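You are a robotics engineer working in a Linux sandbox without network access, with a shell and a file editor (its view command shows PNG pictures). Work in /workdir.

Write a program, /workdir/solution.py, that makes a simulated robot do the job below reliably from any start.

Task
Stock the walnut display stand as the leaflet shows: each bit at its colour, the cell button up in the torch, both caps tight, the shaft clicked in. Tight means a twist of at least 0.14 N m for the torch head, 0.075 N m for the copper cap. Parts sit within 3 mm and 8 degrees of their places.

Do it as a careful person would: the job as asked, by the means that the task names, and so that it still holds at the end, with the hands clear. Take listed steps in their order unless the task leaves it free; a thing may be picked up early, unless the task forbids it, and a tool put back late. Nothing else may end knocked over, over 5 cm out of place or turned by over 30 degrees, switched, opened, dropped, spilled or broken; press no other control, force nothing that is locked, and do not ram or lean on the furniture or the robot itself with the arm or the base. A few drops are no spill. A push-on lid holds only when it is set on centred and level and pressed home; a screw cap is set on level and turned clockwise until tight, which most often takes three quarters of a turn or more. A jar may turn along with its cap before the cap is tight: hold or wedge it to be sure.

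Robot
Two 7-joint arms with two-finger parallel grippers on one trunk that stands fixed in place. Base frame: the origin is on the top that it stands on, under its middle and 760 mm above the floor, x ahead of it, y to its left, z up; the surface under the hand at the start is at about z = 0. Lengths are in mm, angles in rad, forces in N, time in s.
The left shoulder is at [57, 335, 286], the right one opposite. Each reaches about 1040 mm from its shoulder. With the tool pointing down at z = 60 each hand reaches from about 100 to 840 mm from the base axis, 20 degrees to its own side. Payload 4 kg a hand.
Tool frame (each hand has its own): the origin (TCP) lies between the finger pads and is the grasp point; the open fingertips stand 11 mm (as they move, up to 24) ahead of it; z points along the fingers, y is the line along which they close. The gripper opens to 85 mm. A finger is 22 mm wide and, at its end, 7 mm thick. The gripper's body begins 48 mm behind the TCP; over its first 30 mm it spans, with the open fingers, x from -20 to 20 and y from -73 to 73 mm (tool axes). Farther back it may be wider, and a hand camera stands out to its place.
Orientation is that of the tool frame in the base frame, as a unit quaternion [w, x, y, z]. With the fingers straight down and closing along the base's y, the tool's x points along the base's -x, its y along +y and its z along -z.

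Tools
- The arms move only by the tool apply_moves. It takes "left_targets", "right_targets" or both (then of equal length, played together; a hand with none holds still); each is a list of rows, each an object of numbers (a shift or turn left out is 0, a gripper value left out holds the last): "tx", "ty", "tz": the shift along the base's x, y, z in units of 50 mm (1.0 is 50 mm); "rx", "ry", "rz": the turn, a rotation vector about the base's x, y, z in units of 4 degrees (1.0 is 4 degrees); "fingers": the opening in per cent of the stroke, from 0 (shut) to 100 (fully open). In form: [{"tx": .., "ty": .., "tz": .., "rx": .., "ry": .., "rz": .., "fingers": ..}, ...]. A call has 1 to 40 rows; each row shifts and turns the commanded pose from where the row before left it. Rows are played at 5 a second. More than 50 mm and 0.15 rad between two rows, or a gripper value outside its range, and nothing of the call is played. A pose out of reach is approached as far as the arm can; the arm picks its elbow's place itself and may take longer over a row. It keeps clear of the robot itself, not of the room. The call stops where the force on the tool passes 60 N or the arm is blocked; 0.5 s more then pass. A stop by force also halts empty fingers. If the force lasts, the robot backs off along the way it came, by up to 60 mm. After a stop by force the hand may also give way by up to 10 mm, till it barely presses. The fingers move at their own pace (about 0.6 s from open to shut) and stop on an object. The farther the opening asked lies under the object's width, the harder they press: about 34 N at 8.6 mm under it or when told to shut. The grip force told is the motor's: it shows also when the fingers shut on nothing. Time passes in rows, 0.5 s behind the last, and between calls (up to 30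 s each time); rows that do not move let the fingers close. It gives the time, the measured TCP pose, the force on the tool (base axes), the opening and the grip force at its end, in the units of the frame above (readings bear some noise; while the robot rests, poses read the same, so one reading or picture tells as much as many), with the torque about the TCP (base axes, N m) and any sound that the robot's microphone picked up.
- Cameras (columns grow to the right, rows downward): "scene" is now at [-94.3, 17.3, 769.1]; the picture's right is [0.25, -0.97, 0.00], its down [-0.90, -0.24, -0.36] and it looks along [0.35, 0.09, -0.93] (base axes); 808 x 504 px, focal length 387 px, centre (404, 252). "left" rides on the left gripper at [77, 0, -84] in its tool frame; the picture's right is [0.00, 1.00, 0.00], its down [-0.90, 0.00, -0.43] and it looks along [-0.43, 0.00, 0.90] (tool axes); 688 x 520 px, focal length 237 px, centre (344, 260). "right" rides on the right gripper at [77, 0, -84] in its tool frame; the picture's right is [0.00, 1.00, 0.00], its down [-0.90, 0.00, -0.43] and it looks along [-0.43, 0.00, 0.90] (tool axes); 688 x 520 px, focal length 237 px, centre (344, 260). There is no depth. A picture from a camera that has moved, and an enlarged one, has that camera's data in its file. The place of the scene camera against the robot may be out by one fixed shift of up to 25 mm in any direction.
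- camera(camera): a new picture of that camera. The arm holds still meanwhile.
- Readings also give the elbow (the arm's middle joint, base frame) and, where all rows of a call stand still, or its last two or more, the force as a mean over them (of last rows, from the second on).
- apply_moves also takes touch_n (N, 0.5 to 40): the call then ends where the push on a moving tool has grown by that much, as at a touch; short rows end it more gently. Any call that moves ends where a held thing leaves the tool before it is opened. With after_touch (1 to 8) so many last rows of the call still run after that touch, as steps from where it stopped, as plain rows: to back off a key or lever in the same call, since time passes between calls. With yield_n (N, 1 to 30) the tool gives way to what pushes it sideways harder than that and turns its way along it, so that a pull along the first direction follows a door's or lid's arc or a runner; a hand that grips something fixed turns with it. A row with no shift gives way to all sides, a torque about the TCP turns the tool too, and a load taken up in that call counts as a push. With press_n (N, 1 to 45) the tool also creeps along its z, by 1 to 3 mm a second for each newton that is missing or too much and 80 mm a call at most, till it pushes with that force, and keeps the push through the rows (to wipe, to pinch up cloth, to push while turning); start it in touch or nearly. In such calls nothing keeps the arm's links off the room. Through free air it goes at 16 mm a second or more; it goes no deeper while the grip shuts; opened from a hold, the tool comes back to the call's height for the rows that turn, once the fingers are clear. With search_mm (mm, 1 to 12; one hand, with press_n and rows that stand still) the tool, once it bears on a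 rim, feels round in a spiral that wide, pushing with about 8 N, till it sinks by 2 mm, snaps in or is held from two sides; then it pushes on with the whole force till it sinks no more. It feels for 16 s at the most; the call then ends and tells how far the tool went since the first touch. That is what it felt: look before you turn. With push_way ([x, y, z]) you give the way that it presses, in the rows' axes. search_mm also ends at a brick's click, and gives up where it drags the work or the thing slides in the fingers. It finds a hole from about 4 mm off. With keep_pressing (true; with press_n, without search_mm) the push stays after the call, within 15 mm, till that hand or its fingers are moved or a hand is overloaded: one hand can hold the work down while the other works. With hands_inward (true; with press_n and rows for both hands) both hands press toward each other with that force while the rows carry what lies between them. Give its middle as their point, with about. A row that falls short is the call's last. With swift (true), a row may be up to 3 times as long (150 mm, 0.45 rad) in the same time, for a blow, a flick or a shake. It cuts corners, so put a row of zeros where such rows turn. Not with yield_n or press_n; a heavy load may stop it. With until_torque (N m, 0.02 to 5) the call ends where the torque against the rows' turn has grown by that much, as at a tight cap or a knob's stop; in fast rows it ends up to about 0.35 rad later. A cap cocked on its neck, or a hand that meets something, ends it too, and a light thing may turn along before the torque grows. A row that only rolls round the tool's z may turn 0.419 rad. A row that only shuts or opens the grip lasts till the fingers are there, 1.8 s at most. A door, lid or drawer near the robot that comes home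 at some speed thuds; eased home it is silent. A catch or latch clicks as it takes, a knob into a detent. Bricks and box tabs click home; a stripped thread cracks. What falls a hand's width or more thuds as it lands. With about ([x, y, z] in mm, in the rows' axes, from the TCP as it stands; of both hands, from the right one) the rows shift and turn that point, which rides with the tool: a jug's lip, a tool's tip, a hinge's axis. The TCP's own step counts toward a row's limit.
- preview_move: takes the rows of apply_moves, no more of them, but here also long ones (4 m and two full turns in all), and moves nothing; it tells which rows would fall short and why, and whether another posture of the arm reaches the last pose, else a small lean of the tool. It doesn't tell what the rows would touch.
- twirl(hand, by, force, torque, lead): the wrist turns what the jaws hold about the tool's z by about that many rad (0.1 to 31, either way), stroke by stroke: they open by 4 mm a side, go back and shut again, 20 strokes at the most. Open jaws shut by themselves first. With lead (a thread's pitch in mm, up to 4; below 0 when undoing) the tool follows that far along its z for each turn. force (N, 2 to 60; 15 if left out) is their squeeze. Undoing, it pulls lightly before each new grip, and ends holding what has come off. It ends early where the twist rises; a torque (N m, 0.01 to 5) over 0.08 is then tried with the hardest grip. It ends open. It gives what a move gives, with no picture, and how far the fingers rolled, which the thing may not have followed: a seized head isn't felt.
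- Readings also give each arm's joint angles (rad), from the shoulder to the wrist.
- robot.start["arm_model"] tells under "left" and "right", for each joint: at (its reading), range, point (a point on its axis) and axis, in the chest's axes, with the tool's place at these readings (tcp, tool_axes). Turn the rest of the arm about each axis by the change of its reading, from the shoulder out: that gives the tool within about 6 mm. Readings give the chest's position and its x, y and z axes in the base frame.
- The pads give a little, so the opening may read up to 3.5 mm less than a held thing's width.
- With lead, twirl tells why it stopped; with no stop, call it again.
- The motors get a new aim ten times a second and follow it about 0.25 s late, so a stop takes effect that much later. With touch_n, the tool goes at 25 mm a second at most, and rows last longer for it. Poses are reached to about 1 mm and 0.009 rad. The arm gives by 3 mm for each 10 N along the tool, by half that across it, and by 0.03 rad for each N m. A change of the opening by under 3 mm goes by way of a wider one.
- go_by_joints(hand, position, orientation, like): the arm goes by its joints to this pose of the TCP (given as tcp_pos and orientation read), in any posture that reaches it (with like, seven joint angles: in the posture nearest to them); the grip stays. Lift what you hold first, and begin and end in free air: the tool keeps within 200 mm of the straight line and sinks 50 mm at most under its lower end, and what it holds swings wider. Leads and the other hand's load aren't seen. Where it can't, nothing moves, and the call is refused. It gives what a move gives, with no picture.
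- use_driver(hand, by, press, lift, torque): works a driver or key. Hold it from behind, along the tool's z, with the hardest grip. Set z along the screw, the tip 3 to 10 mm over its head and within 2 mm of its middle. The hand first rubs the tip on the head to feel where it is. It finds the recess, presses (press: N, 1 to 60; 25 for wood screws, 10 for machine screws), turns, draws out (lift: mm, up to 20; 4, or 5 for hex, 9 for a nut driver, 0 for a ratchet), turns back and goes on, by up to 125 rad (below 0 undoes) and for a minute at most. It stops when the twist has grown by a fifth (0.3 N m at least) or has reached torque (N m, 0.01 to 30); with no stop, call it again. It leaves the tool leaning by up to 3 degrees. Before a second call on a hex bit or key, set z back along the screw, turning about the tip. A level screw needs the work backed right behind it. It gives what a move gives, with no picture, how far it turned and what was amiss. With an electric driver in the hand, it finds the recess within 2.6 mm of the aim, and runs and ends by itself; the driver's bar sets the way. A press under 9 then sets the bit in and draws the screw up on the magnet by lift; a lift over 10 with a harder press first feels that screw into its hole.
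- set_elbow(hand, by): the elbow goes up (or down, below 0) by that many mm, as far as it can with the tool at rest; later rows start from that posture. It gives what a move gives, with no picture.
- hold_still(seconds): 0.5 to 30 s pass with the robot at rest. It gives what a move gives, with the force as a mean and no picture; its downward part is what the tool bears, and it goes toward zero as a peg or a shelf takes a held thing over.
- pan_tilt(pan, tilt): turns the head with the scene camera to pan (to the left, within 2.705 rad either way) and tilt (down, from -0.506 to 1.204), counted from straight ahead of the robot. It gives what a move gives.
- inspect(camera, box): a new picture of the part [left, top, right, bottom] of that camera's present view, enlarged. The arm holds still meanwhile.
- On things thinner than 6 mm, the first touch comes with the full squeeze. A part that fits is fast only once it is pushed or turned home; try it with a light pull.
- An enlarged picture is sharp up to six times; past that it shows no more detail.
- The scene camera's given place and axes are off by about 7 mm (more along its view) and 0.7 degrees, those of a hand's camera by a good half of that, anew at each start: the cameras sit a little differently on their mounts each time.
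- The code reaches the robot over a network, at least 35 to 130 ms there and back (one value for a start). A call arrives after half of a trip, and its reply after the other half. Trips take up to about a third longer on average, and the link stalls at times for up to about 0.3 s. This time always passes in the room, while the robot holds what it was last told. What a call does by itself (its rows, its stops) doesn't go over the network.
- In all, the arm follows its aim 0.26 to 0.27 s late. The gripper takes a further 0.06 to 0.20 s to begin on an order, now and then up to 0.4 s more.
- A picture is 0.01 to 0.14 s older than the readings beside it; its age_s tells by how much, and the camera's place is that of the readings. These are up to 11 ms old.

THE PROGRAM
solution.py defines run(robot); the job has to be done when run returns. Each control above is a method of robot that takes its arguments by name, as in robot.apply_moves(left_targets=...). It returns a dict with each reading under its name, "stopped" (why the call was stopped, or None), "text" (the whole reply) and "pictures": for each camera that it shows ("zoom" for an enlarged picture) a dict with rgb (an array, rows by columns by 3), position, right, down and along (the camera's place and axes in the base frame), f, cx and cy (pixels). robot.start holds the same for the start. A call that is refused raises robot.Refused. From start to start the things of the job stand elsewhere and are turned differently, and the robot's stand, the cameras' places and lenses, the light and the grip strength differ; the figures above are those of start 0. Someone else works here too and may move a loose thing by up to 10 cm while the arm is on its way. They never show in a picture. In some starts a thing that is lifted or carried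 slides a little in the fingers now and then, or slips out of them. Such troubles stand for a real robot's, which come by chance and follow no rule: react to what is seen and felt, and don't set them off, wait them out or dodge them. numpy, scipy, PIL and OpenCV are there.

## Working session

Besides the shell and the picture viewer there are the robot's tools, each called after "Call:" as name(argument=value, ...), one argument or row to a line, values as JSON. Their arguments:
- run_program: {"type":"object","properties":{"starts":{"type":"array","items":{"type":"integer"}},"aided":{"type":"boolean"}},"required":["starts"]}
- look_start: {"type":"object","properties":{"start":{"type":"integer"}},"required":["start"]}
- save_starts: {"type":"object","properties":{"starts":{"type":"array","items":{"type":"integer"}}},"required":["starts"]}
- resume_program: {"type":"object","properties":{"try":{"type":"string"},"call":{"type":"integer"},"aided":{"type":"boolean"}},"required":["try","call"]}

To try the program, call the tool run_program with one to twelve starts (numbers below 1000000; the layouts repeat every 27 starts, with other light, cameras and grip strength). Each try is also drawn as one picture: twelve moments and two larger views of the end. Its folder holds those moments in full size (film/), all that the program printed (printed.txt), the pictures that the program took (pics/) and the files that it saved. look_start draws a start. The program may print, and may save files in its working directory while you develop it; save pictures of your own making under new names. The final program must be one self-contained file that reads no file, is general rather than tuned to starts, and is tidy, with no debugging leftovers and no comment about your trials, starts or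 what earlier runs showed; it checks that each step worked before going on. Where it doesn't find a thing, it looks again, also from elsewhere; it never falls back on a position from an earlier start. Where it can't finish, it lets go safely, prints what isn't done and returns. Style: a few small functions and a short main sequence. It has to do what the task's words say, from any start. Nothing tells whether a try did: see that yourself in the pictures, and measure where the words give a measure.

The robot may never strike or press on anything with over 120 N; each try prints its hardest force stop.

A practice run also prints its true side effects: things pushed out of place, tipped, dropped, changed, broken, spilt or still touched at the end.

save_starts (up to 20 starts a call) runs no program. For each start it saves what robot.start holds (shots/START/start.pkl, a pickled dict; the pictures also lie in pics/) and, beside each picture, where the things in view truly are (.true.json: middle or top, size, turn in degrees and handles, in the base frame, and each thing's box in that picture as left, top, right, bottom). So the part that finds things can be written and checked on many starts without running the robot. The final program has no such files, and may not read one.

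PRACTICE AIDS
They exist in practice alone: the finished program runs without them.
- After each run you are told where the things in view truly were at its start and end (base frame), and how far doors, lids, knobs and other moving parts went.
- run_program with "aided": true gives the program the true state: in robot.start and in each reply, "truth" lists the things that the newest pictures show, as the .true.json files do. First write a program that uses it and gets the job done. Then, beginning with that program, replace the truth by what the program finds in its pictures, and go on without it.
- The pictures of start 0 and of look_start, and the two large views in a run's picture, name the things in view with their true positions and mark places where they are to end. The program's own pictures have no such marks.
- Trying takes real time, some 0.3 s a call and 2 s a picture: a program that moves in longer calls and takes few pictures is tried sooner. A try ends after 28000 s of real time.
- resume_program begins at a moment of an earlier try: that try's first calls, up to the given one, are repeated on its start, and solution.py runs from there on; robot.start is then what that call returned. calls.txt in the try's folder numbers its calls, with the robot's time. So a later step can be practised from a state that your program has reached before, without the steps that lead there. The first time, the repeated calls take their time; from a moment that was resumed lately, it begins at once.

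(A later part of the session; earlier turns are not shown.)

```bash
cd /workdir && ls dev dev/src && cat dev/src/a_model.py
```

```text
dev:
ba0.py
ba1.py
base0.py
build.sh
cal0.pkl
cal0.py
hook.py
main.py
mont.py
src
t1.py
t1b.py
t2.py
t3.py
t4.py
tools.py
truth.pkl

dev/src:
a_model.py
b_vision.py
c_motion.py
d_plan.py
e_job.py
"""Stocks the walnut display stand in the order that its leaflet shows.

Lengths are in mm. A pose is a 4 x 4 matrix, in the base frame unless said otherwise.
Things are found by fitting models of their edges to the hand cameras' pictures.
"""
import functools
import itertools
from dataclasses import dataclass, field

import cv2
import numpy as np
from scipy.fft import fft2, ifft2
from scipy.ndimage import gaussian_filter
from scipy.optimize import least_squares, linear_sum_assignment
from scipy.spatial.transform import Rotation

DEG = np.pi / 180
GAP = 9                 # the fingers open this much wider than a part
CLUTTER_HEIGHT = 110    # unknown things on the table are taken to be lower than this
inv = np.linalg.inv
norm = np.linalg.norm


class Mishap(Exception):
    """A step did not work out."""


# ---------------------------------------------------------------- geometry

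def rigid(shift=(0, 0, 0), turn=(0, 0, 0)):
    """The pose with this origin and this rotation vector."""
    matrix = np.eye(4)
    matrix[:3, :3] = cv2.Rodrigues(np.array(turn, float))[0]
    matrix[:3, 3] = shift
    return matrix


def pose(x=0, y=0, z=0, yaw=0, pitch=0):
    """The pose at x, y, z, turned about z and then about its own y by so many degrees."""
    return rigid((x, y, z), (0, 0, yaw * DEG)) @ rigid(turn=(0, pitch * DEG, 0))


def turn_of(matrix):
    return Rotation.from_matrix(matrix[:3, :3]).as_rotvec()


def apply(matrix, points):
    return np.asarray(points, float) @ matrix[:3, :3].T + matrix[:3, 3]


def raised(matrix, by):
    return pose(z=by) @ matrix


def unit(vectors):
    return vectors / np.maximum(norm(vectors, axis=-1, keepdims=True), 1e-9)


def ring(radius, corners=24):
    angles = np.arange(corners) * 2 * np.pi / corners
    return radius * np.c_[np.cos(angles), np.sin(angles)]


def hexagon(flats):
    return ring(flats / np.sqrt(3), 6)


def oblong(length, width):
    return np.array([[1, -1], [1, 1], [-1, 1], [-1, -1]]) * [length / 2, width / 2]


def level(outline, z, x=0, y=0):
    return np.c_[outline + [x, y], np.full(len(outline), z)]


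def prism(outline, low, high, top=None):
    """Corners of the convex solid from an outline up to the same or another one."""
    return np.vstack([level(outline, low), level(outline if top is None else top, high)])


# ---------------------------------------------------------------- the things of the job

@dataclass(eq=False)
class Thing:
    """A rigid body; it rides on its parent, or on the table if it has none."""
    name: str
    solids: list = field(default_factory=list)   # convex pieces
    lines: list = field(default_factory=list)    # closed lines on its upper side
    holes: list = field(default_factory=list)    # the same, and darker inside than outside
    parent: object = None
    local: np.ndarray = None                     # pose on the parent; None while unknown

    @property
    def pose(self):
        return self.local if self.parent is None else self.parent.pose @ self.local

    def put(self, parent, where):
        self.parent, self.local = parent, where if parent is None else inv(parent.pose) @ where


@dataclass(eq=False)
class Part(Thing):
    """A thing to be stocked. It stands on its origin, with z up."""
    tray: Thing = None
    nest: tuple = ()          # its place in the tray
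    holder: Thing = None
    seat: tuple = ()          # its place on the holder
    depth: float = 0          # how far it is put into the holder
    drop: float = 0           # how much farther it slides in when let go
    width: float = 0          # between the pads
    faces: int = 24           # ways round in which it can be gripped
    turns: int = 24           # ways round in which it may sit
    holds: tuple = ()         # heights on it where the fingertips may end, best first
    offsets: tuple = (0,)     # places along its x where it may be gripped
    colour: tuple = None      # of its first solid: hue and leeway in degrees, least saturation
    force: float = 10         # with which it is pressed home
    torque: float = 0         # with which it is screwed tight

    @property
    def place(self):
        return self.holder.pose @ pose(*self.seat)

    @property
    def length(self):
        return max(solid[:, 2].max() for solid in self.solids)

    @property
    def middle(self):
        return apply(self.pose, [0, 0, self.length / 2])


@dataclass(eq=False)
class Lens(Thing):
    """A hand's camera: its pose in the tool frame and what makes white look white in it."""
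    gains: np.ndarray = 1.0


def board(name, length, width, height, holes):
    lines = [level(oblong(length, width), height)]
    return Thing(name, [prism(oblong(length, width), 0, height)], lines,
                 [level(outline, height, x, y) for outline, x, y in holes])


def make_leaflet():
    """A sheet that leans back from its foot; steps stand in for its bulk."""
    steps = [prism(oblong(450, 230 - y) + [0, 115 + y / 2], 0, 1.8 * (y + 19))
             for y in range(0, 152, 19)]
    sheet = apply(rigid(turn=(61 * DEG, 0, 0)), level(oblong(420, 297), 0, 0, 148.5))
    return Thing("leaflet", steps, holes=[sheet[::-1]])


BIT_NESTS = [(x, y) for y in (-22, 16) for x in (-42, 0, 42)]
RAIL_HOLES = [(21 * k - 52.5, 2.5) for k in range(6)]


def make_boards():
    stand = board("stand", 260, 116, 32, [
        (hexagon(25.8), -102, 28), (hexagon(22.9), -50, 28), (hexagon(18.8), 0, 28),
        (ring(6.15), 48, 28), (oblong(17.4, 7.6), 100, 28), (oblong(132, 22), -54, -27),
        (ring(23), 48, -27), (oblong(34.6, 5.6), 103, -27)])
    beige = board("beige tray", 144, 168, 19, [
        (hexagon(26), -50, 56), (ring(10), -10, 58), (ring(6.4), 22, 42),
        (oblong(17.6, 7.6), 50, 62), (hexagon(19), 46, -4)])
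    grey = board("grey tray", 144, 168, 19, [
        (hexagon(23), -32, 60), (ring(4.5), 30, 60),
        *[(ring(4.5), x, y) for x, y in BIT_NESTS]])
    return stand, beige, grey


def make_parts(stand, beige, grey):
    """The parts, in the leaflet's order."""
    barrel = Part("torch barrel", [prism(hexagon(24), 0, 63), prism(ring(11.4), 63, 71)],
                  tray=beige, nest=(-50, 56, 5), holder=stand, seat=(-102, 28, 10), depth=22,
                  width=24, faces=6, turns=6, holds=(33, 42), colour=(82, 26, 0.28))
    handle = Part("driver handle", [prism(hexagon(21), 0, 56), prism(ring(9.5), 56, 62, ring(7)),
                                    prism(ring(7), 62, 77)],
                  tray=grey, nest=(-32, 60, 5), holder=stand, seat=(-50, 28, 10), depth=22,
                  width=21, faces=6, turns=6, holds=(29, 25, 36), colour=(25, 15, 0.42))
    capsule = Part("copper capsule", [prism(hexagon(17), 0, 44), prism(ring(6.3), 44, 51)],
                   tray=beige, nest=(46, -4, 5), holder=stand, seat=(0, 28, 10), depth=22,
                   width=17, faces=6, turns=6, holds=(25, 29), colour=(20, 15, 0.4))
    cell = Part("cell", [prism(ring(9), 0, 65)],
                tray=beige, nest=(-10, 58, 5), holder=barrel, seat=(0, 0, 5.5), depth=45, drop=20.5,
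                width=18, holds=(47,), colour=(272, 30, 0.2))
    cap = Part("copper cap", [prism(ring(10), 0, 14), prism(ring(10), 14, 18, ring(7.2))],
               tray=beige, nest=(2, -4, 19), holder=capsule, seat=(0, 0, 48.2), depth=2.8,
               width=20, holds=(3,), colour=(18, 15, 0.35), torque=0.12)
    head = Part("torch head", [prism(ring(15), 0, 30)],
                tray=beige, nest=(-46, 0, 19), holder=barrel, seat=(0, 0, 67), depth=4,
                width=30, holds=(7, 13), torque=0.21)
    shaft = Part("extension shaft", [prism(ring(6), 36, 62), prism(hexagon(6.35), 0, 36)],
                 tray=grey, nest=(30, 60, 5), holder=handle, seat=(0, 0, 63.5), depth=13.5,
                 width=12, turns=6, holds=(38, 44), force=22)
    pen = Part("pen", [prism(ring(5.5), 0, 111), prism(ring(3), 111, 119)],
               tray=beige, nest=(22, 42, 5), holder=stand, seat=(48, 28, 10), depth=22,
               width=11, holds=(66, 80), colour=(182, 25, 0.25))
    bar = Part("pry bar", [prism(oblong(16, 6), 0, 80), prism(oblong(16, 6), 80, 100, oblong(16, 1))],
               tray=beige, nest=(50, 62, 5), holder=stand, seat=(100, 28, 10), depth=22,
               width=6, faces=2, turns=1, holds=(46, 60))
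    rail = Part("bit rail", [prism(oblong(130, 20), 0, 16)],
                [level(oblong(130, 20), 16)] + [level(ring(3), 16, x, -6) for x, _ in RAIL_HOLES],
                [level(ring(4.2), 16, x, y) for x, y in RAIL_HOLES],
                tray=grey, nest=(0, -63, 19), holder=stand, seat=(-54, -27, 24), depth=8,
                width=20, faces=2, turns=1, holds=(10,), offsets=(0, -21, 30, 40, 48))
    bit = [prism(hexagon(6.35), 19, 35), prism(hexagon(6.35), 0, 19), prism(ring(3), 35, 48, ring(2))]
    bits = [Part(f"{name} bit", bit, tray=grey, nest=(*nest, 5), holder=rail, seat=(*hole, 4), depth=12,
                 width=6.35, faces=6, holds=(19, 25))
            for name, nest, hole in zip(("red", "orange", "yellow", "green", "blue", "white"),
                                        BIT_NESTS, RAIL_HOLES)]
    compass = Part("compass", [prism(ring(22), 0, 17)], [level(ring(18.3), 17)],
                   tray=beige, nest=(-34, -56, 19), holder=stand, seat=(48, -27, 24), depth=8,
                   width=44, turns=1, holds=(10,))
    disc = apply(rigid((0, 0, 18), (90 * DEG, 0, 0)), prism(ring(18), -2, 2))
    token = Part("token", [disc],
                 tray=beige, nest=(37, -58, 5), holder=stand, seat=(103, -27, 18), depth=14,
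                 width=4, faces=2, turns=1, holds=(18, 23), colour=(42, 15, 0.42))
    return [barrel, handle, capsule, cell, cap, head, shaft, pen, bar, rail, *bits, compass, token]


# ---------------------------------------------------------------- the robot's body

DOWN = np.diag([-1.0, 1, -1, 1])
LENS = pose(77, 0, -84, pitch=-25.6) @ pose(yaw=90)
JOINT_LIMITS = np.array([3.05, 2.2, 3.05, 2.53, 3.05, 2.04, 3.05])
SHOULDER, UPPER_ARM, FOREARM, WRIST = np.array([57, 335, 286]), 420.8, 314.3, 309.5
TRUNK = [prism(oblong(110, 90) + [-60, 0], 0, 900),
         prism(ring(52) + [57, 333], 0, 340), prism(ring(52) + [57, -333], 0, 340)]


def fingertip(opening):
    """How far the fingers reach beyond the TCP."""
    return 24.5 - 13.5 * (max(opening, 0) / 85) ** 2.6


@functools.lru_cache(None)
def hand_solids(opening):
    """The hand as eight-cornered pieces in the tool frame, each with its grain."""
    def slab(x0, x1, y0, y1, z):
        return np.array([[[x, y, z] for y in (y0, y1)] for x in (x0, x1)], float)

    tip, pad, knuckle = fingertip(opening), opening / 2, 63 + min(opening, 60) / 6
    finger = [slab(-11, 11, pad, pad + 7.2, tip), slab(-11, 11, pad, pad + 7.2, tip - 6),
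              slab(-11, 11, pad, pad + 13, tip - 7), slab(-11, 11, pad, pad + 13, tip - 38),
              slab(-14, 14, pad + 3, pad + 30, tip - 46), slab(-14, 14, 15, knuckle, -62),
              slab(-14, 14, 15, knuckle, -88)]
    pieces = [(np.array(finger[k:k + 2]) * [1, side, 1], 4 if k < 3 else 7)
              for k in range(len(finger) - 1) for side in (1, -1)]
    for *outline, front, back, grain in [
            (-20, 20, -42, 42, -48, -100, 8), (-38, 38, -38, 38, -100, -170, 9),
            (-54, -30, -16, 16, -82, -120, 8), (40, 102, -14, 14, -82, -116, 8),
            (35, 80, -46, 46, -140, -170, 14), (-48, 48, -48, 48, -170, -360, 24)]:
        pieces.append((np.array([slab(*outline, front), slab(*outline, back)]), grain))
    return pieces


@functools.lru_cache(None)
def hand_points(opening):
    """Points all over the hand's surface, in the tool frame."""
    points = []
    for corners, grain in hand_solids(opening):
        counts = [2 + int(norm(np.diff(corners, axis=k), axis=-1).max() / grain) for k in range(3)]
        shares = [np.linspace([1, 0], [0, 1], count) for count in counts]
        inside = np.zeros(counts, bool)
        inside[1:-1, 1:-1, 1:-1] = True
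        points.append(np.einsum("ai,bj,ck,ijkx->abcx", *shares, corners)[~inside])
    return np.vstack(points)


def elbow_for(sign, tool, swivel=0.35):
    """Where the elbow of the left (sign 1) or right arm usually is: up and a little outward."""
    shoulder = SHOULDER * [1, sign, 1]
    reach = apply(tool, [0, 0, -WRIST]) - shoulder
    along = unit(reach)
    ahead = (UPPER_ARM ** 2 - FOREARM ** 2 + reach @ reach) / (2 * norm(reach))
    up = unit([0, 0, 1] - along[2] * along)
    outward = np.cos(swivel) * up + sign * np.sin(swivel) * np.cross(up, along)
    return shoulder + ahead * along + np.sqrt(max(UPPER_ARM ** 2 - ahead ** 2, 0)) * outward


def posture(sign, tool):
    """The arm's usual joint angles for a pose of the tool."""
    shoulder, elbow, wrist = SHOULDER * [1, sign, 1], elbow_for(sign, tool), apply(tool, [0, 0, -WRIST])
    frame, angles = np.eye(3), []
    for link in (elbow - shoulder, wrist - elbow, tool[:3, 2]):
        x, y, z = frame.T @ link
        angles += [np.arctan2(y, x), np.arctan2(np.hypot(x, y), z)]
        frame = frame @ pose(yaw=angles[-2] / DEG, pitch=angles[-1] / DEG)[:3, :3]
    x, y, _ = frame.T @ tool[:3, 0]
    return np.array([*angles, np.arctan2(-y, -x)]) * [-sign, 1, sign, 1, sign, 1, sign]


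def slack(sign, tool):
    """How many rad the arm is from a joint's limit or from a stretched elbow or wrist."""
    angles = posture(sign, tool)
    return min((JOINT_LIMITS - np.abs(angles)).min(), angles[3] - 0.3, angles[5] - 0.2)


def footprints(solids):
    """Each solid as an upright block: centre, heading, half sizes, corner radius and top."""
    blocks = []
    for solid in solids:
        outline = cv2.convexHull(solid[:, :2].astype(np.float32))
        centre, size, heading = cv2.minAreaRect(outline)
        radius = min(size) / 2 if cv2.contourArea(outline) < 0.85 * np.prod(size) else 0
        blocks.append([*centre, heading * DEG, *(np.array(size) / 2 - radius), radius, solid[:, 2].max()])
    return np.array(blocks)


def distances(points, block):
    """How far points are beside a block and above it."""
    x, y, heading, half_x, half_y, radius, top = block
    dx, dy, dz = (points - [x, y, top]).T
    u = np.abs(dx * np.cos(heading) + dy * np.sin(heading)) - half_x
    v = np.abs(dy * np.cos(heading) - dx * np.sin(heading)) - half_y
    return np.maximum(np.hypot(np.maximum(u, 0), np.maximum(v, 0)) - radius, 0), np.maximum(dz, 0)


def crowding(tool, opening, blocks, horizon=8):
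    """0 if the hand has room in a pose, more as it gets tight, and infinite if it would touch."""
    points = apply(tool, hand_points(round(opening)))
    low, high = points.min(0), points.max(0)
    extents = np.hypot(blocks[:, 3:4], blocks[:, 4:5]) + blocks[:, 5:6] + horizon
    near = np.all((low[:2] - extents < blocks[:, :2]) & (blocks[:, :2] < high[:2] + extents), axis=1)
    gaps = [low[2]]
    for block in blocks[near & (blocks[:, -1] + horizon > low[2])]:
        gaps.append(np.hypot(*distances(points[points[:, 2] < block[-1] + horizon], block)).min())
    return np.inf if min(gaps) < 1.2 else np.sum(np.maximum(horizon - np.array(gaps), 0) ** 2) / 16
```

```bash
cd /workdir && cat dev/src/b_vision.py
```

```text
# ---------------------------------------------------------------- vision

class View:
    """A picture of a hand camera. Its place comes from the tool's, which is known better."""

    def __init__(self, picture, tool, lens, opening):
        self.focal, self.centre = picture["f"], np.array([picture["cx"], picture["cy"]]) - 0.5
        self.tool, self.lens, self.opening = tool, lens, round(opening)
        self.rgb = cv2.GaussianBlur(np.asarray(picture["rgb"], np.float32), (0, 0), 0.8)
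        self.size = np.array(self.rgb.shape[1::-1])

    @property
    def eye(self):
        return self.tool @ self.lens.pose

    def project(self, points):
        seen = apply(inv(self.eye), points)
        return self.centre + self.focal * seen[..., :2] / np.maximum(seen[..., 2:], 10)

    def spot(self, pixel, z):
        """The point at height z that a pixel shows."""
        ray = self.eye[:3, :3] @ [*(pixel - self.centre) / self.focal, 1]
        return self.eye[:3, 3] + ray * (z - self.eye[2, 3]) / ray[2]

    def sample(self, image, pixels):
        flat = pixels.reshape(len(pixels), -1, 2).astype(np.float32)
        values = cv2.remap(image, flat, None, cv2.INTER_LINEAR, borderMode=cv2.BORDER_REPLICATE)
        return values.reshape(pixels.shape[:-1] + image.shape[2:])

    def mask(self, solids, grow=0):
        """The pixels that convex solids cover."""
        mask = np.zeros(self.rgb.shape[:2], np.uint8)
        for solid in solids:
            hull = cv2.convexHull(np.round(self.project(solid) * 4).astype(np.int32))
            cv2.fillConvexPoly(mask, hull, 1, shift=2)
        widen = cv2.dilate if grow > 0 else cv2.erode
        return widen(mask, np.ones((2 * abs(grow) + 1,) * 2, np.uint8)) > 0

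    def covers(self, mask, pixels):
        """Which pixels lie under the mask or outside the picture."""
        inside = np.clip(pixels, 4, self.size - 5)
        column, row = np.round(inside).astype(int).T
        return mask[row, column] | np.any(inside != pixels, axis=1)

    def fingers(self):
        return [apply(self.tool, corners.reshape(-1, 3)) for corners, _ in hand_solids(self.opening)[:10]]


def solids_of(things):
    return [apply(thing.pose, solid) for thing in things for solid in thing.solids]


def dotted(loops, step=2.0):
    """Points along closed lines, and the lines' directions there."""
    points, directions = [np.empty((0, 3))], [np.empty((0, 3))]
    for loop in loops:
        sides = np.roll(loop, -1, 0) - loop
        ends = np.cumsum(norm(sides, axis=1))
        marks = np.arange(step / 2, ends[-1], step)
        side = np.searchsorted(ends, marks)
        directions.append(unit(sides[side]))
        points.append(loop[side] + sides[side] - (ends[side] - marks)[:, None] * directions[-1])
    return np.vstack(points), np.vstack(directions)


def visible_edges(view, thing, others):
    """Points on the thing's edges that the view shows: own place, direction, and whether a hole's."""
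    where, eye, is_part = thing.pose, view.eye[:3, 3], isinstance(thing, Part)
    outlines = [solid[cv2.convexHull(view.project(apply(where, solid)).astype(np.float32),
                                     returnPoints=False)[:, 0]] for solid in thing.solids if is_part]
    facing = apply(inv(where), eye)[2] > thing.solids[0][:, 2].max()
    step = 1.2 if is_part else 2.5
    groups = [dotted(outlines, step), dotted(thing.lines * int(facing), step),
              dotted(thing.holes * int(facing), step)]
    points, directions = map(np.vstack, zip(*groups))
    kind = np.repeat(range(3), [len(group[0]) for group in groups])
    placed = apply(where, points)
    pixels = view.project(placed)
    nearer = [other for other in others if other is not thing and isinstance(other, Part) and (
        not is_part or norm(other.middle - eye) < norm(thing.middle - eye))]
    hidden = view.covers(view.mask(view.fingers() + solids_of(nearer), 4), pixels)
    if is_part:
        hidden |= (kind == 0) & view.covers(view.mask(solids_of([thing]), -2), pixels)
        if isinstance(thing.parent, Thing):
            hidden |= placed[:, 2] < max(solid[:, 2].max() for solid in solids_of([thing.parent]))
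    return points[~hidden], directions[~hidden], kind[~hidden] == 2


class Match:
    """The edges in a picture that lie within reach of a thing's own."""

    def __init__(self, view, thing, others, reach):
        self.view, self.thing = view, thing
        points, directions, is_hole = visible_edges(view, thing, others)
        self.count, self.points, self.clarity = len(points), points[:0], np.zeros(0)
        if self.count < 8:
            return
        placed = apply(thing.pose, points)
        pixels = view.project(placed)
        along = unit(view.project(apply(thing.pose, points + directions)) - pixels)
        outward = np.c_[-along[:, 1], along[:, 0]]
        scale = view.focal / apply(inv(view.eye), placed)[:, 2]
        steps = np.arange(-int(2 * reach * np.median(scale)) - 3, int(2 * reach * np.median(scale)) + 4) / 2
        strip = sum(view.sample(view.rgb, (pixels + k * along)[:, None] + steps[:, None] * outward[:, None])
                    for k in (-2, -1, 0, 1, 2)) / 5
        slope = (strip[:, 2:] - strip[:, :-2]) / np.sqrt(strip.mean((1, 2), keepdims=True) + 15)
        slope = np.where(is_hole[:, None], slope.sum(2) / np.sqrt(3), norm(slope, axis=2))
        steps = steps[1:-1]
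        peak = (slope * np.exp(-0.5 * (steps / scale[:, None] / reach) ** 2))[:, 1:-1].argmax(1) + 1
        before, top, after = (slope[np.arange(len(peak)), peak + k] for k in (-1, 0, 1))
        offset = steps[peak] + np.clip(0.25 * (before - after) / np.minimum(before - 2 * top + after, -1e-6), -0.5, 0.5)
        found = (top >= before) & (top >= after) & (top > 0.15)
        self.points, self.outward, self.scale = points[found], outward[found], scale[found]
        self.pixels = (pixels + offset[:, None] * outward)[found]
        self.clarity = top[found] / (top[found] + 0.6)

    def errors(self):
        """How far the model's edges are from the picture's."""
        if not len(self.points):
            return np.zeros(0)
        pixels = self.view.project(apply(self.thing.pose, self.points))
        return np.sum((pixels - self.pixels) * self.outward, axis=1) / self.scale


def adjust(pairs, unknowns, others, reaches, matches=None):
    """Moves things till their edges fall on those in the pictures.

    pairs are (view, thing); unknowns are (thing, axes to move in, spread along and about each).
    Matches that are given serve for the first round.
    """
    starts = [thing.pose for thing, _, _ in unknowns]
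    spreads = np.concatenate([spread for _, _, spread in unknowns]).astype(float)
    free, moves = spreads > 0, np.zeros(len(spreads))

    def move(values):
        moves[free] = values
        for (thing, axes, _), start, by in zip(unknowns, starts, moves.reshape(-1, 6)):
            thing.put(thing.parent, axes @ rigid(by[:3], by[3:] * DEG) @ inv(axes) @ start)

    def errors(values):
        move(values)
        return np.concatenate([match.errors() * match.clarity for match in matches]
                              + [0.2 * reach * values / spreads[free]])

    for reach in reaches:
        matches = matches or [Match(view, thing, others, reach) for view, thing in pairs]
        move(least_squares(errors, moves[free], loss="cauchy", f_scale=reach / 5, max_nfev=8).x)
        matches = None


def support(views, things, others):
    """The share of the things' visible edges that the pictures bear out, from 0 to 1."""
    total = count = 0
    for view, thing in itertools.product(views, things):
        match = Match(view, thing, others, 1.5)
        if len(match.points):
            total += np.sum(match.clarity / (1 + (match.errors() * match.scale / (1 + 0.3 * match.scale)) ** 4))
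        count += match.count
    return total / (count + 10)


def slide(views, thing, others, reaches, spread=20, riders=()):
    """Fits a thing that may have shifted and turned on the level; gives its support."""
    centre = apply(thing.pose, thing.solids[0].mean(0))
    turning = spread * 50 / np.ptp(solids_of([thing])[0][:, :2], axis=0).max()
    adjust(list(itertools.product(views, [thing, *riders])),
           [(thing, rigid(centre), (spread, spread, 0, 0, 0, turning))], others, reaches)
    return support(views, [thing, *riders], others)


def edge_map(views, points):
    """How edges run on a level grid of points, as complex numbers of twice their angle."""
    total, seen = 0, 0
    for view in views:
        pixels = view.project(points)
        flat = view.sample(np.sqrt(cv2.GaussianBlur(view.rgb, (0, 0), 1.2) + 15), pixels)
        runs = np.sum((np.gradient(flat, axis=0) + 1j * np.gradient(flat, axis=1)) ** 2, axis=2)
        shown = ~view.covers(view.mask(view.fingers(), 4), pixels.reshape(-1, 2)).reshape(runs.shape)
        total, seen = total + shown * runs / (np.abs(runs) + 0.15), seen + shown
    return gaussian_filter(total / np.maximum(seen, 1), 0.9).astype(np.complex64)


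def board_guesses(views, thing, yaws, count=5, cell=3):
    """The poses at which a flat thing's lowest edges agree best with those in the pictures."""
    points, directions = dotted(thing.lines + thing.holes, cell / 2)
    z = points[:, 2].min()
    points, directions = points[points[:, 2] < z + 1], directions[points[:, 2] < z + 1]
    shape = (256, 256 if len(views) == 1 else 384)
    cells = (np.moveaxis(np.indices(shape), 0, -1) - np.array(shape) / 2) * cell
    grid = np.dstack([cells + np.mean([view.eye[:2, 3] for view in views], 0), np.full(shape, z)])
    spectrum = fft2(edge_map(views, grid))
    scores = []
    for yaw in yaws:
        rows, columns = np.round(apply(pose(yaw=yaw), points)[:, :2] / cell).astype(int).T
        kernel = np.zeros(shape, np.complex64)
        np.add.at(kernel, (rows, columns), -(np.exp(1j * yaw * DEG) * (directions @ [1, 1j, 0])) ** 2)
        scores.append(ifft2(spectrum * fft2(kernel).conj()).real)
    scores, guesses = np.array(scores), []
    for _ in range(count):
        k, row, column = np.unravel_index(scores.argmax(), scores.shape)
        guesses.append(pose(*grid[row, column, :2], yaw=yaws[k]))
        alike = np.abs((np.array(yaws) - yaws[k] + 180) % 360 - 180) < 20
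        scores[alike, max(row - 8, 0):row + 9, max(column - 8, 0):column + 9] = -np.inf
    return guesses


def find_board(views, thing, riders=(), taken=(), yaws=range(0, 360, 3)):
    """Finds the stand, a tray or the leaflet away from the things taken; gives its support."""
    whole = len(dotted(thing.lines + thing.holes, 2.5)[0])
    fits = [(0, thing.local)]
    for guess in board_guesses(views, thing, yaws):
        if any(norm((guess - other.pose)[:3, 3]) < 100 for other in taken):
            continue
        thing.put(None, guess)
        score = slide(views, thing, riders, (7, 4, 2), riders=riders)
        shown = sum(len(visible_edges(view, thing, [])[0]) for view in views) / whole
        fits.append((score * min(shown / 0.7, 1), thing.pose))
    score, thing.local = max(fits, key=lambda fit: fit[0])
    thing.fits = fits
    return score


def colours(view):
    """Hue in degrees, saturation and value of each pixel; dark pixels count as pale."""
    return cv2.cvtColor((view.rgb * view.lens.gains + 30).astype(np.float32) / 255, cv2.COLOR_RGB2HSV)


def likeness(view, colour):
    """How much each pixel is of a colour, from 0 to 1."""
    hue, leeway, least = colour
    hues, saturations, _ = cv2.split(colours(view))
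    off = (hues - hue + 180) % 360 - 180
    return np.exp(-(off / leeway) ** 4) * np.clip((saturations - least) / 0.12 + 0.5, 0, 1)


def resting_poses(part):
    """The ways in which a part can rest on the table, with its first solid over the origin."""
    middle = part.solids[0].mean(0)
    lying = pose(z=part.width / 2, pitch=90) @ pose(yaw=90, z=-middle[2])
    return [pose()] + [pose(yaw=yaw) @ lying for yaw in range(0, 360, 12)]


def contrast(view, like, part, search=0):
    """How much more of the part's colour its body shows than the band round it, and at what shift."""
    solids = solids_of([part])
    whole, body = view.mask(solids), view.mask(solids[:1])
    if body.sum() < 20:
        return 0, np.zeros(2)
    x, y, w, h = cv2.boundingRect(whole.astype(np.uint8))
    width = max(3, int(5 * view.focal / norm(part.middle - view.eye[:3, 3])))
    whole, body = (np.pad(mask[y:y + h, x:x + w], width).astype(np.float32) for mask in (whole, body))
    band = cv2.dilate(whole, np.ones((2 * width + 1,) * 2, np.uint8)) - whole
    pad = width + search
    patch = np.pad(like, pad)[y:y + h + 2 * pad, x:x + w + 2 * pad]
    scores = cv2.matchTemplate(patch, body / body.sum() - 1.5 * band / band.sum(), cv2.TM_CCORR)
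    _, best, _, where = cv2.minMaxLoc(scores)
    return best, np.array(where) - search


def loose_guesses(view, part, others):
    """Per patch of the part's colour on the table: a score, and poses that would explain it."""
    like = likeness(view, part.colour) * ~view.mask(solids_of(others), 1)
    patches = cv2.morphologyEx((like > 0.5).astype(np.uint8), cv2.MORPH_CLOSE, np.ones((3, 3), np.uint8))
    _, _, boxes, centres = cv2.connectedComponentsWithStats(patches)
    for area, centre in zip(boxes[1:, 4], centres[1:]):
        x, y, _ = view.spot(centre, 15)
        across = np.sqrt(area) * apply(inv(view.eye), [x, y, 15])[2] / view.focal
        if not (0.5 * part.width < across < 4 * part.width and 40 < x < 640 and abs(y) < 600):
            continue
        guesses = []
        for rest in resting_poses(part):
            z = apply(rest, part.solids[0].mean(0))[2]
            part.put(None, pose(*view.spot(centre, z)[:2]) @ rest)
            score, shift = contrast(view, like, part, int(view.focal / 35))
            guesses.append((score, pose(*view.spot(centre + shift, z)[:2]) @ rest))
        lying = max(guesses[1:], key=lambda guess: guess[0])
        turned = lying[1] @ pose(z=2 * part.solids[0][:, 2].mean()) @ rigid(turn=(0, np.pi, 0))
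        yield max(guesses[0][0], lying[0]), [guesses[0][1], lying[1], turned]


def fit_loose(views, part, others, guesses):
    """Gives the part the best pose near the guesses; tells how well edges and colour bear it out."""
    like, fits = likeness(views[0], part.colour), []
    for guess in guesses:
        for yaw in (0, 20, -20) if part.faces == 6 and guess[2, 2] > 0.9 else (0,):
            part.put(None, guess @ pose(yaw=yaw))
            fits.append((slide(views, part, others, (5, 3, 1.5, 1), 6), part.pose))
    edges, part.local = max(fits, key=lambda fit: fit[0])
    return edges, contrast(views[0], like, part)[0]


def side_colour(view, part):
    """The colour of the side of a part's first solid that faces the camera, as a point in a plane."""
    centre = apply(part.pose, part.solids[0].mean(0))
    toward = unit((view.eye[:3, 3] - centre) * [1, 1, 0])
    return spot_colour(view, centre + toward * part.width / 2 + np.outer(np.arange(-6, 3), [0, 0, 1]))


def spot_colour(view, points):
    hue, saturation, _ = view.sample(colours(view), view.project(points)).T
    tint = np.minimum(saturation / 0.3, 1) * np.exp(1j * hue * DEG)
    return np.median(tint.real) + 1j * np.median(tint.imag)
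```

```bash
cd /workdir && cat dev/src/c_motion.py dev/src/d_plan.py
```

```text
# ---------------------------------------------------------------- moving a hand

def path(start, end, step=48, whole_turns=0):
    """Poses from start to end, a row apart: a straight line, a swing of the tool's z and a roll."""
    axis = np.cross(start[:3, 2], end[:3, 2])
    swing = unit(axis) * np.arctan2(norm(axis), start[:3, 2] @ end[:3, 2])
    roll = turn_of(inv(rigid(turn=swing) @ start) @ end)[2] + 2 * np.pi * whole_turns
    shift = (end - start)[:3, 3]
    count = int(np.ceil(max(norm(shift) / step, np.hypot(norm(swing), roll) / 0.145) - 0.01))
    poses = []
    for share in np.arange(1, count + 1) / max(count, 1):
        poses.append(rigid(turn=swing * share) @ start @ rigid(turn=(0, 0, roll * share)))
        poses[-1][:3, 3] = start[:3, 3] + shift * share
    return poses


def rows_through(poses):
    keys = "tx", "ty", "tz", "rx", "ry", "rz"
    return [dict(zip(keys, map(float, [*(b - a)[:3, 3] / 50, *turn_of(b @ inv(a)) / (4 * DEG)])))
            for a, b in zip(poses, poses[1:])]


class Hand:
    """One arm with its gripper and camera. aim is the pose that it was last told to take."""

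    def __init__(self, robot, side):
        self.robot, self.side, self.sign = robot, side, 1 if side == "left" else -1
        self.lens = Lens(side + " camera", local=LENS)
        self.reply, self.load, self.parked = robot.start, None, False
        self.aim = self.pose

    def reading(self, name):
        return self.reply[f"{self.side}_{name}"]

    @property
    def pose(self):
        w, *xyz = self.reading("orientation")
        return rigid(self.reading("tcp_pos"), Rotation.from_quat([*xyz, w]).as_rotvec())

    @property
    def opening(self):
        return self.reading("opening")

    def call(self, control, **arguments):
        """Uses a control; the aim is drawn toward the pose read, or set to it after a stop."""
        self.reply = getattr(self.robot, control)(**arguments)
        off = inv(self.aim) @ self.pose
        if self.reply["stopped"] or norm(off[:3, 3]) > 2 or norm(turn_of(off)) > 0.02:
            self.aim = self.pose
        elif control != "apply_moves":
            self.aim = self.aim @ rigid(off[:3, 3] / 2, turn_of(off) / 2)
        return self.reply["stopped"]

    def rows(self, rows, **guard):
        return self.call("apply_moves", **{self.side + "_targets": rows}, **guard)

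    def play(self, poses, opening=None, **guard):
        """Goes through poses; tells why it stopped, if it did."""
        for first in range(0, len(poses), 40):
            rows = rows_through([self.aim, *poses[first:first + 40]])
            if opening is not None:
                rows[0]["fingers"] = min(opening / 0.85, 100)
            self.aim = poses[first:first + 40][-1]
            if self.rows(rows, **guard):
                return self.reply["stopped"]
        return None

    def move(self, target, step=48, **guard):
        return self.play(path(self.aim, target, step), **guard)

    def grip(self, opening):
        self.rows([{"fingers": min(opening / 0.85, 100)}])

    def press(self, force, **search):
        self.rows([{"tz": 0}] * 3, press_n=force, push_way=[0, 0, -1], **search)
        self.aim = self.pose

    def check_load(self):
        """Notes the loss of what the hand should hold."""
        if self.load and self.opening < self.load.width / 2:
            part, self.load = self.load, None
            part.parent, part.local = None, None
            raise Mishap(f"the {part.name} slipped out of the fingers")

    def is_at(self, target):
        off = inv(target) @ self.pose
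        return norm(off[:3, 3]) < 4 and norm(turn_of(off)) < 0.04

    def can_reach(self, target):
        """Whether the robot knows a posture that takes the tool there, clear of its own body."""
        poses = path(self.aim, raised(target, 120), whole_turns=self.way_round(target))[::-4][::-1]
        rows = rows_through([self.aim, *poses, target])
        text = self.robot.preview_move(**{self.side + "_targets": rows})["text"]
        return "fall short" not in text or "another" in text

    def by_joints(self, target):
        """Goes to a pose in free air and takes the usual posture there."""
        *xyz, w = Rotation.from_matrix(target[:3, :3]).as_quat()
        try:
            self.aim = target
            self.call("go_by_joints", hand=self.side, position=target[:3, 3].tolist(),
                      orientation=[float(value) for value in (w, *xyz)], like=posture(self.sign, target).tolist())
        except self.robot.Refused:
            self.aim = self.pose

    def is_contorted(self):
        """Whether the elbow or the wrist has strayed from the usual posture."""
        angles, usual = np.array(self.reading("joint angles")), posture(self.sign, self.pose)
        return (norm(self.reading("elbow") - elbow_for(self.sign, self.pose)) > 110
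                or np.abs(angles - usual)[[1, 3, 5]].max() > 0.6 or np.abs(angles - usual)[[0, 2, 4]].max() > 1.5)

    def way_round(self, target):
        """The whole turns to add to the shortest roll so that the wrist stays within its range."""
        wanted = self.sign * (posture(self.sign, target)[6] - self.reading("joint angles")[6])
        return round((wanted - turn_of(inv(self.aim) @ target)[2]) / (2 * np.pi))

    def picture(self, box):
        picture = self.robot.inspect(camera=self.side, box=[int(round(side)) for side in box])["pictures"]["zoom"]
        return View(picture, self.pose, self.lens, self.opening)

    def look(self, point, half_width):
        """An enlarged picture of what lies round a point."""
        camera = self.robot.start["pictures"][self.side]
        x, y, z = apply(inv(self.pose @ self.lens.pose), point)
        size = np.array(camera["rgb"].shape[1::-1])
        half = size / 2 * np.clip(2 * camera["f"] * half_width / z / size[0], 1 / 6, 0.99)
        centre = np.clip([camera["cx"] + camera["f"] * x / z, camera["cy"] + camera["f"] * y / z], half, size - half)
        return self.picture([*centre - half, *centre + half])


def headroom(hand, poses, blocks):
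    """How far the poses must rise for the hand and its load to pass over everything."""
    points = hand_points(round(hand.opening))[::3]
    if hand.load:
        points = np.vstack([points, *(apply(hand.load.local, solid) for solid in hand.load.solids)])
    swept = np.vstack([apply(where, points) for where in poses])
    rises = [CLUTTER_HEIGHT - swept[:, 2].min()]
    for block in blocks:
        low = swept[swept[:, 2] < block[-1] + 20]
        rises.append(block[-1] + 20 - low[distances(low, block)[0] < 28, 2].min(initial=np.inf))
    return max(rises)


def route(hand, target, blocks):
    """The two poses between which the hand crosses over to a target."""
    ends = [hand.aim, target]
    lowest = min(end[2, 3] for end in ends)
    flat = [raised(end, lowest - end[2, 3]) for end in ends]
    height = lowest + headroom(hand, flat[:1] + path(*flat, whole_turns=hand.way_round(target)), blocks)
    return [raised(end, max(height - end[2, 3], 0)) for end in ends]


def travel(bench, hand, target, opening=None):
    """Takes a hand up, over and down to a pose in free air."""
    hand.parked = False
    blocks = bench.blocks()
    up, over = route(hand, target, blocks)
    if hand.is_contorted():
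        hand.move(raised(up, 40))
        hand.by_joints(hand.aim)
        up, over = route(hand, target, blocks)
    poses = path(hand.aim, up) + path(up, over, whole_turns=hand.way_round(target)) + path(over, target)
    hand.play(poses, opening)
    hand.check_load()
    if not hand.is_at(target):
        up, over = (raised(end, 70) for end in route(hand, target, blocks))
        hand.move(up)
        hand.by_joints(over)
        if hand.is_at(over):
            hand.move(target)
        hand.check_load()
    if not hand.is_at(target):
        raise Mishap(f"the {hand.side} hand cannot get there")


# ---------------------------------------------------------------- choosing a grasp

@dataclass
class Goal:
    """Where a part is let go: on what (None for the table), in which pose on it, how far inside."""
    parent: Thing
    local: np.ndarray
    depth: float = 0

    @property
    def pose(self):
        return self.local if self.parent is None else self.parent.pose @ self.local


@dataclass
class Plan:
    hand: Hand
    grip: np.ndarray    # the tool's pose on the part
    span: float         # the part's width between the pads
    goal: Goal


def grips(part):
    """Ways to hold a part as it rests: cost, the tool's pose on it, and its span."""
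    up = inv(part.pose)[:3, 2]
    if up[2] > 0.9:
        angles = [(360 * k / part.faces, lean, (abs(lean) / 15) ** 1.5)
                  for k in range(part.faces) for lean in (0, 15, -15, 28, -28, 42, -42, 56)]
    else:
        top = np.arctan2(up[1], up[0]) / DEG
        angles = [(top + 90 - 90 * side, side * lean, abs(lean - 50) / 30)
                  for side in (1, -1) for lean in (25, 33, 41, 49, 57, 65, 78, 90, 105, 120, 135)]
    for (around, lean, cost), (rank, hold), offset in itertools.product(angles, enumerate(part.holds), part.offsets):
        span = np.ptp(apply(pose(yaw=-around), part.solids[0])[:, 1])
        sine, cosine = np.sin(lean * DEG), np.cos(lean * DEG)
        if up[2] > 0.9:
            aside = -sine * min((part.solids[0][:, 2].max() - hold) / 3, 10)
        else:
            aside = np.sign(lean) * (11 * abs(cosine) - min(part.width / 2 - 1.8, 10))
        hold = hold if abs(lean) < 70 else part.length / 2 - 11
        tips = pose(offset, yaw=around) @ pose(aside, 0, hold + 11 * abs(sine), pitch=lean) @ DOWN
        yield cost + 0.7 * rank + abs(offset) / 30, tips @ pose(z=-fingertip(span)), span


def strain(hand, tool):
    """0 if the arm takes a pose with ease, more as it gets awkward, and infinite if it cannot."""
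    free = min(slack(hand.sign, tool), slack(hand.sign, raised(tool, 90)) + 0.05)
    return np.inf if free < 0.12 else 5 * max(0.45 - free, 0) + max(-hand.sign * tool[1, 3] - 30, 0) / 100


def best_plan(bench, part, goals):
    """The easiest way to take a part to one of the goals; None if there is none."""
    blocks, costs = np.vstack([bench.blocks(but=part), footprints(TRUNK)]), {}

    def cost_at(hand, tool, span):
        key = hand.side, round(span), np.round(tool * [30, 30, 30, 1]).astype(int).tobytes()
        if key not in costs:
            cost = strain(hand, tool) + bench.bad_luck(hand, tool)
            costs[key] = cost if cost == np.inf else cost + crowding(tool, span + GAP, blocks)
        return costs[key]

    best, least, ends = None, np.inf, [goal.pose for goal in goals]
    for (cost, grip, span), hand in itertools.product(sorted(grips(part), key=lambda way: way[0]), bench.hands):
        pick, cost = part.pose @ grip, cost + hand.parked
        if cost >= least or cost + cost_at(hand, pick, span) >= least:
            continue
        wrist = posture(hand.sign, pick)[6]
        cost += cost_at(hand, pick, span) + 0.2 * abs(wrist - hand.reading("joint angles")[6])
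        for goal, end in zip(goals, ends):
            if cost + cost_at(hand, end @ grip, span) < least:
                total = cost + cost_at(hand, end @ grip, span) + 0.2 * abs(wrist - posture(hand.sign, end @ grip)[6])
                if total < least:
                    best, least = Plan(hand, grip, span, goal), total
    return best


def checked_plan(bench, part, goals):
    """The easiest plan whose two ends the robot says that it can reach."""
    for _ in range(12):
        plan = best_plan(bench, part, goals)
        if plan is None:
            return None
        ends = (end @ plan.grip for end in (part.pose, plan.goal.pose))
        beyond = next((tool for tool in ends if not plan.hand.can_reach(tool)), None)
        if beyond is None:
            return plan
        bench.failures.append((plan.hand, beyond, np.inf))
    return None


def seat_goals(part):
    x, y, z = part.seat
    return [Goal(part.holder, pose(x, y, z + part.drop, 360 * k / part.turns), part.depth)
            for k in range(part.turns)]


def free_spots(bench, part, count=5):
    """Bare places on the table, those at a handy distance from the robot first."""
    grid = np.dstack([*np.meshgrid(np.arange(60, 600, 3), np.arange(-520, 520, 3), indexing="ij"),
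                      np.zeros((180, 347))])
    taken = np.abs(edge_map(bench.overview, grid)) > 0.22
    for block in np.vstack([bench.blocks(but=part), footprints(TRUNK)]):
        taken |= distances(grid.reshape(-1, 3), block)[0].reshape(taken.shape) == 0
    room = 3 * cv2.distanceTransform(np.pad(~taken, 1).astype(np.uint8), cv2.DIST_L2, 3)[1:-1, 1:-1]
    merit = np.minimum(room, 60) - np.abs(grid[..., 0] - 340) / 12 - norm(grid - part.middle, axis=2) / 40
    merit[room < 25] = -np.inf
    for _ in range(count):
        spot = grid[np.unravel_index(merit.argmax(), merit.shape)]
        if merit.max() > -np.inf:
            yield pose(*spot)
        merit[norm(grid - spot, axis=2) < 70] = -np.inf


def detour_plan(bench, part):
    """A plan that sets a part down where, or how, it can be taken to its seat."""
    origin = part.parent, part.pose
    upright = [pose(yaw=yaw) for yaw in range(0, 360, 30)]
    for rests, spot in itertools.product((upright, resting_poses(part)[1::3]), list(free_spots(bench, part))):
        goals = []
        for rest in rests:
            part.put(None, spot @ rest)
            if (goals and rests is upright) or best_plan(bench, part, seat_goals(part)):
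                goals.append(Goal(None, spot @ rest))
        part.put(*origin)
        plan = goals and checked_plan(bench, part, goals)
        if plan:
            return plan
    raise Mishap(f"no hand can take the {part.name} to its place")
```

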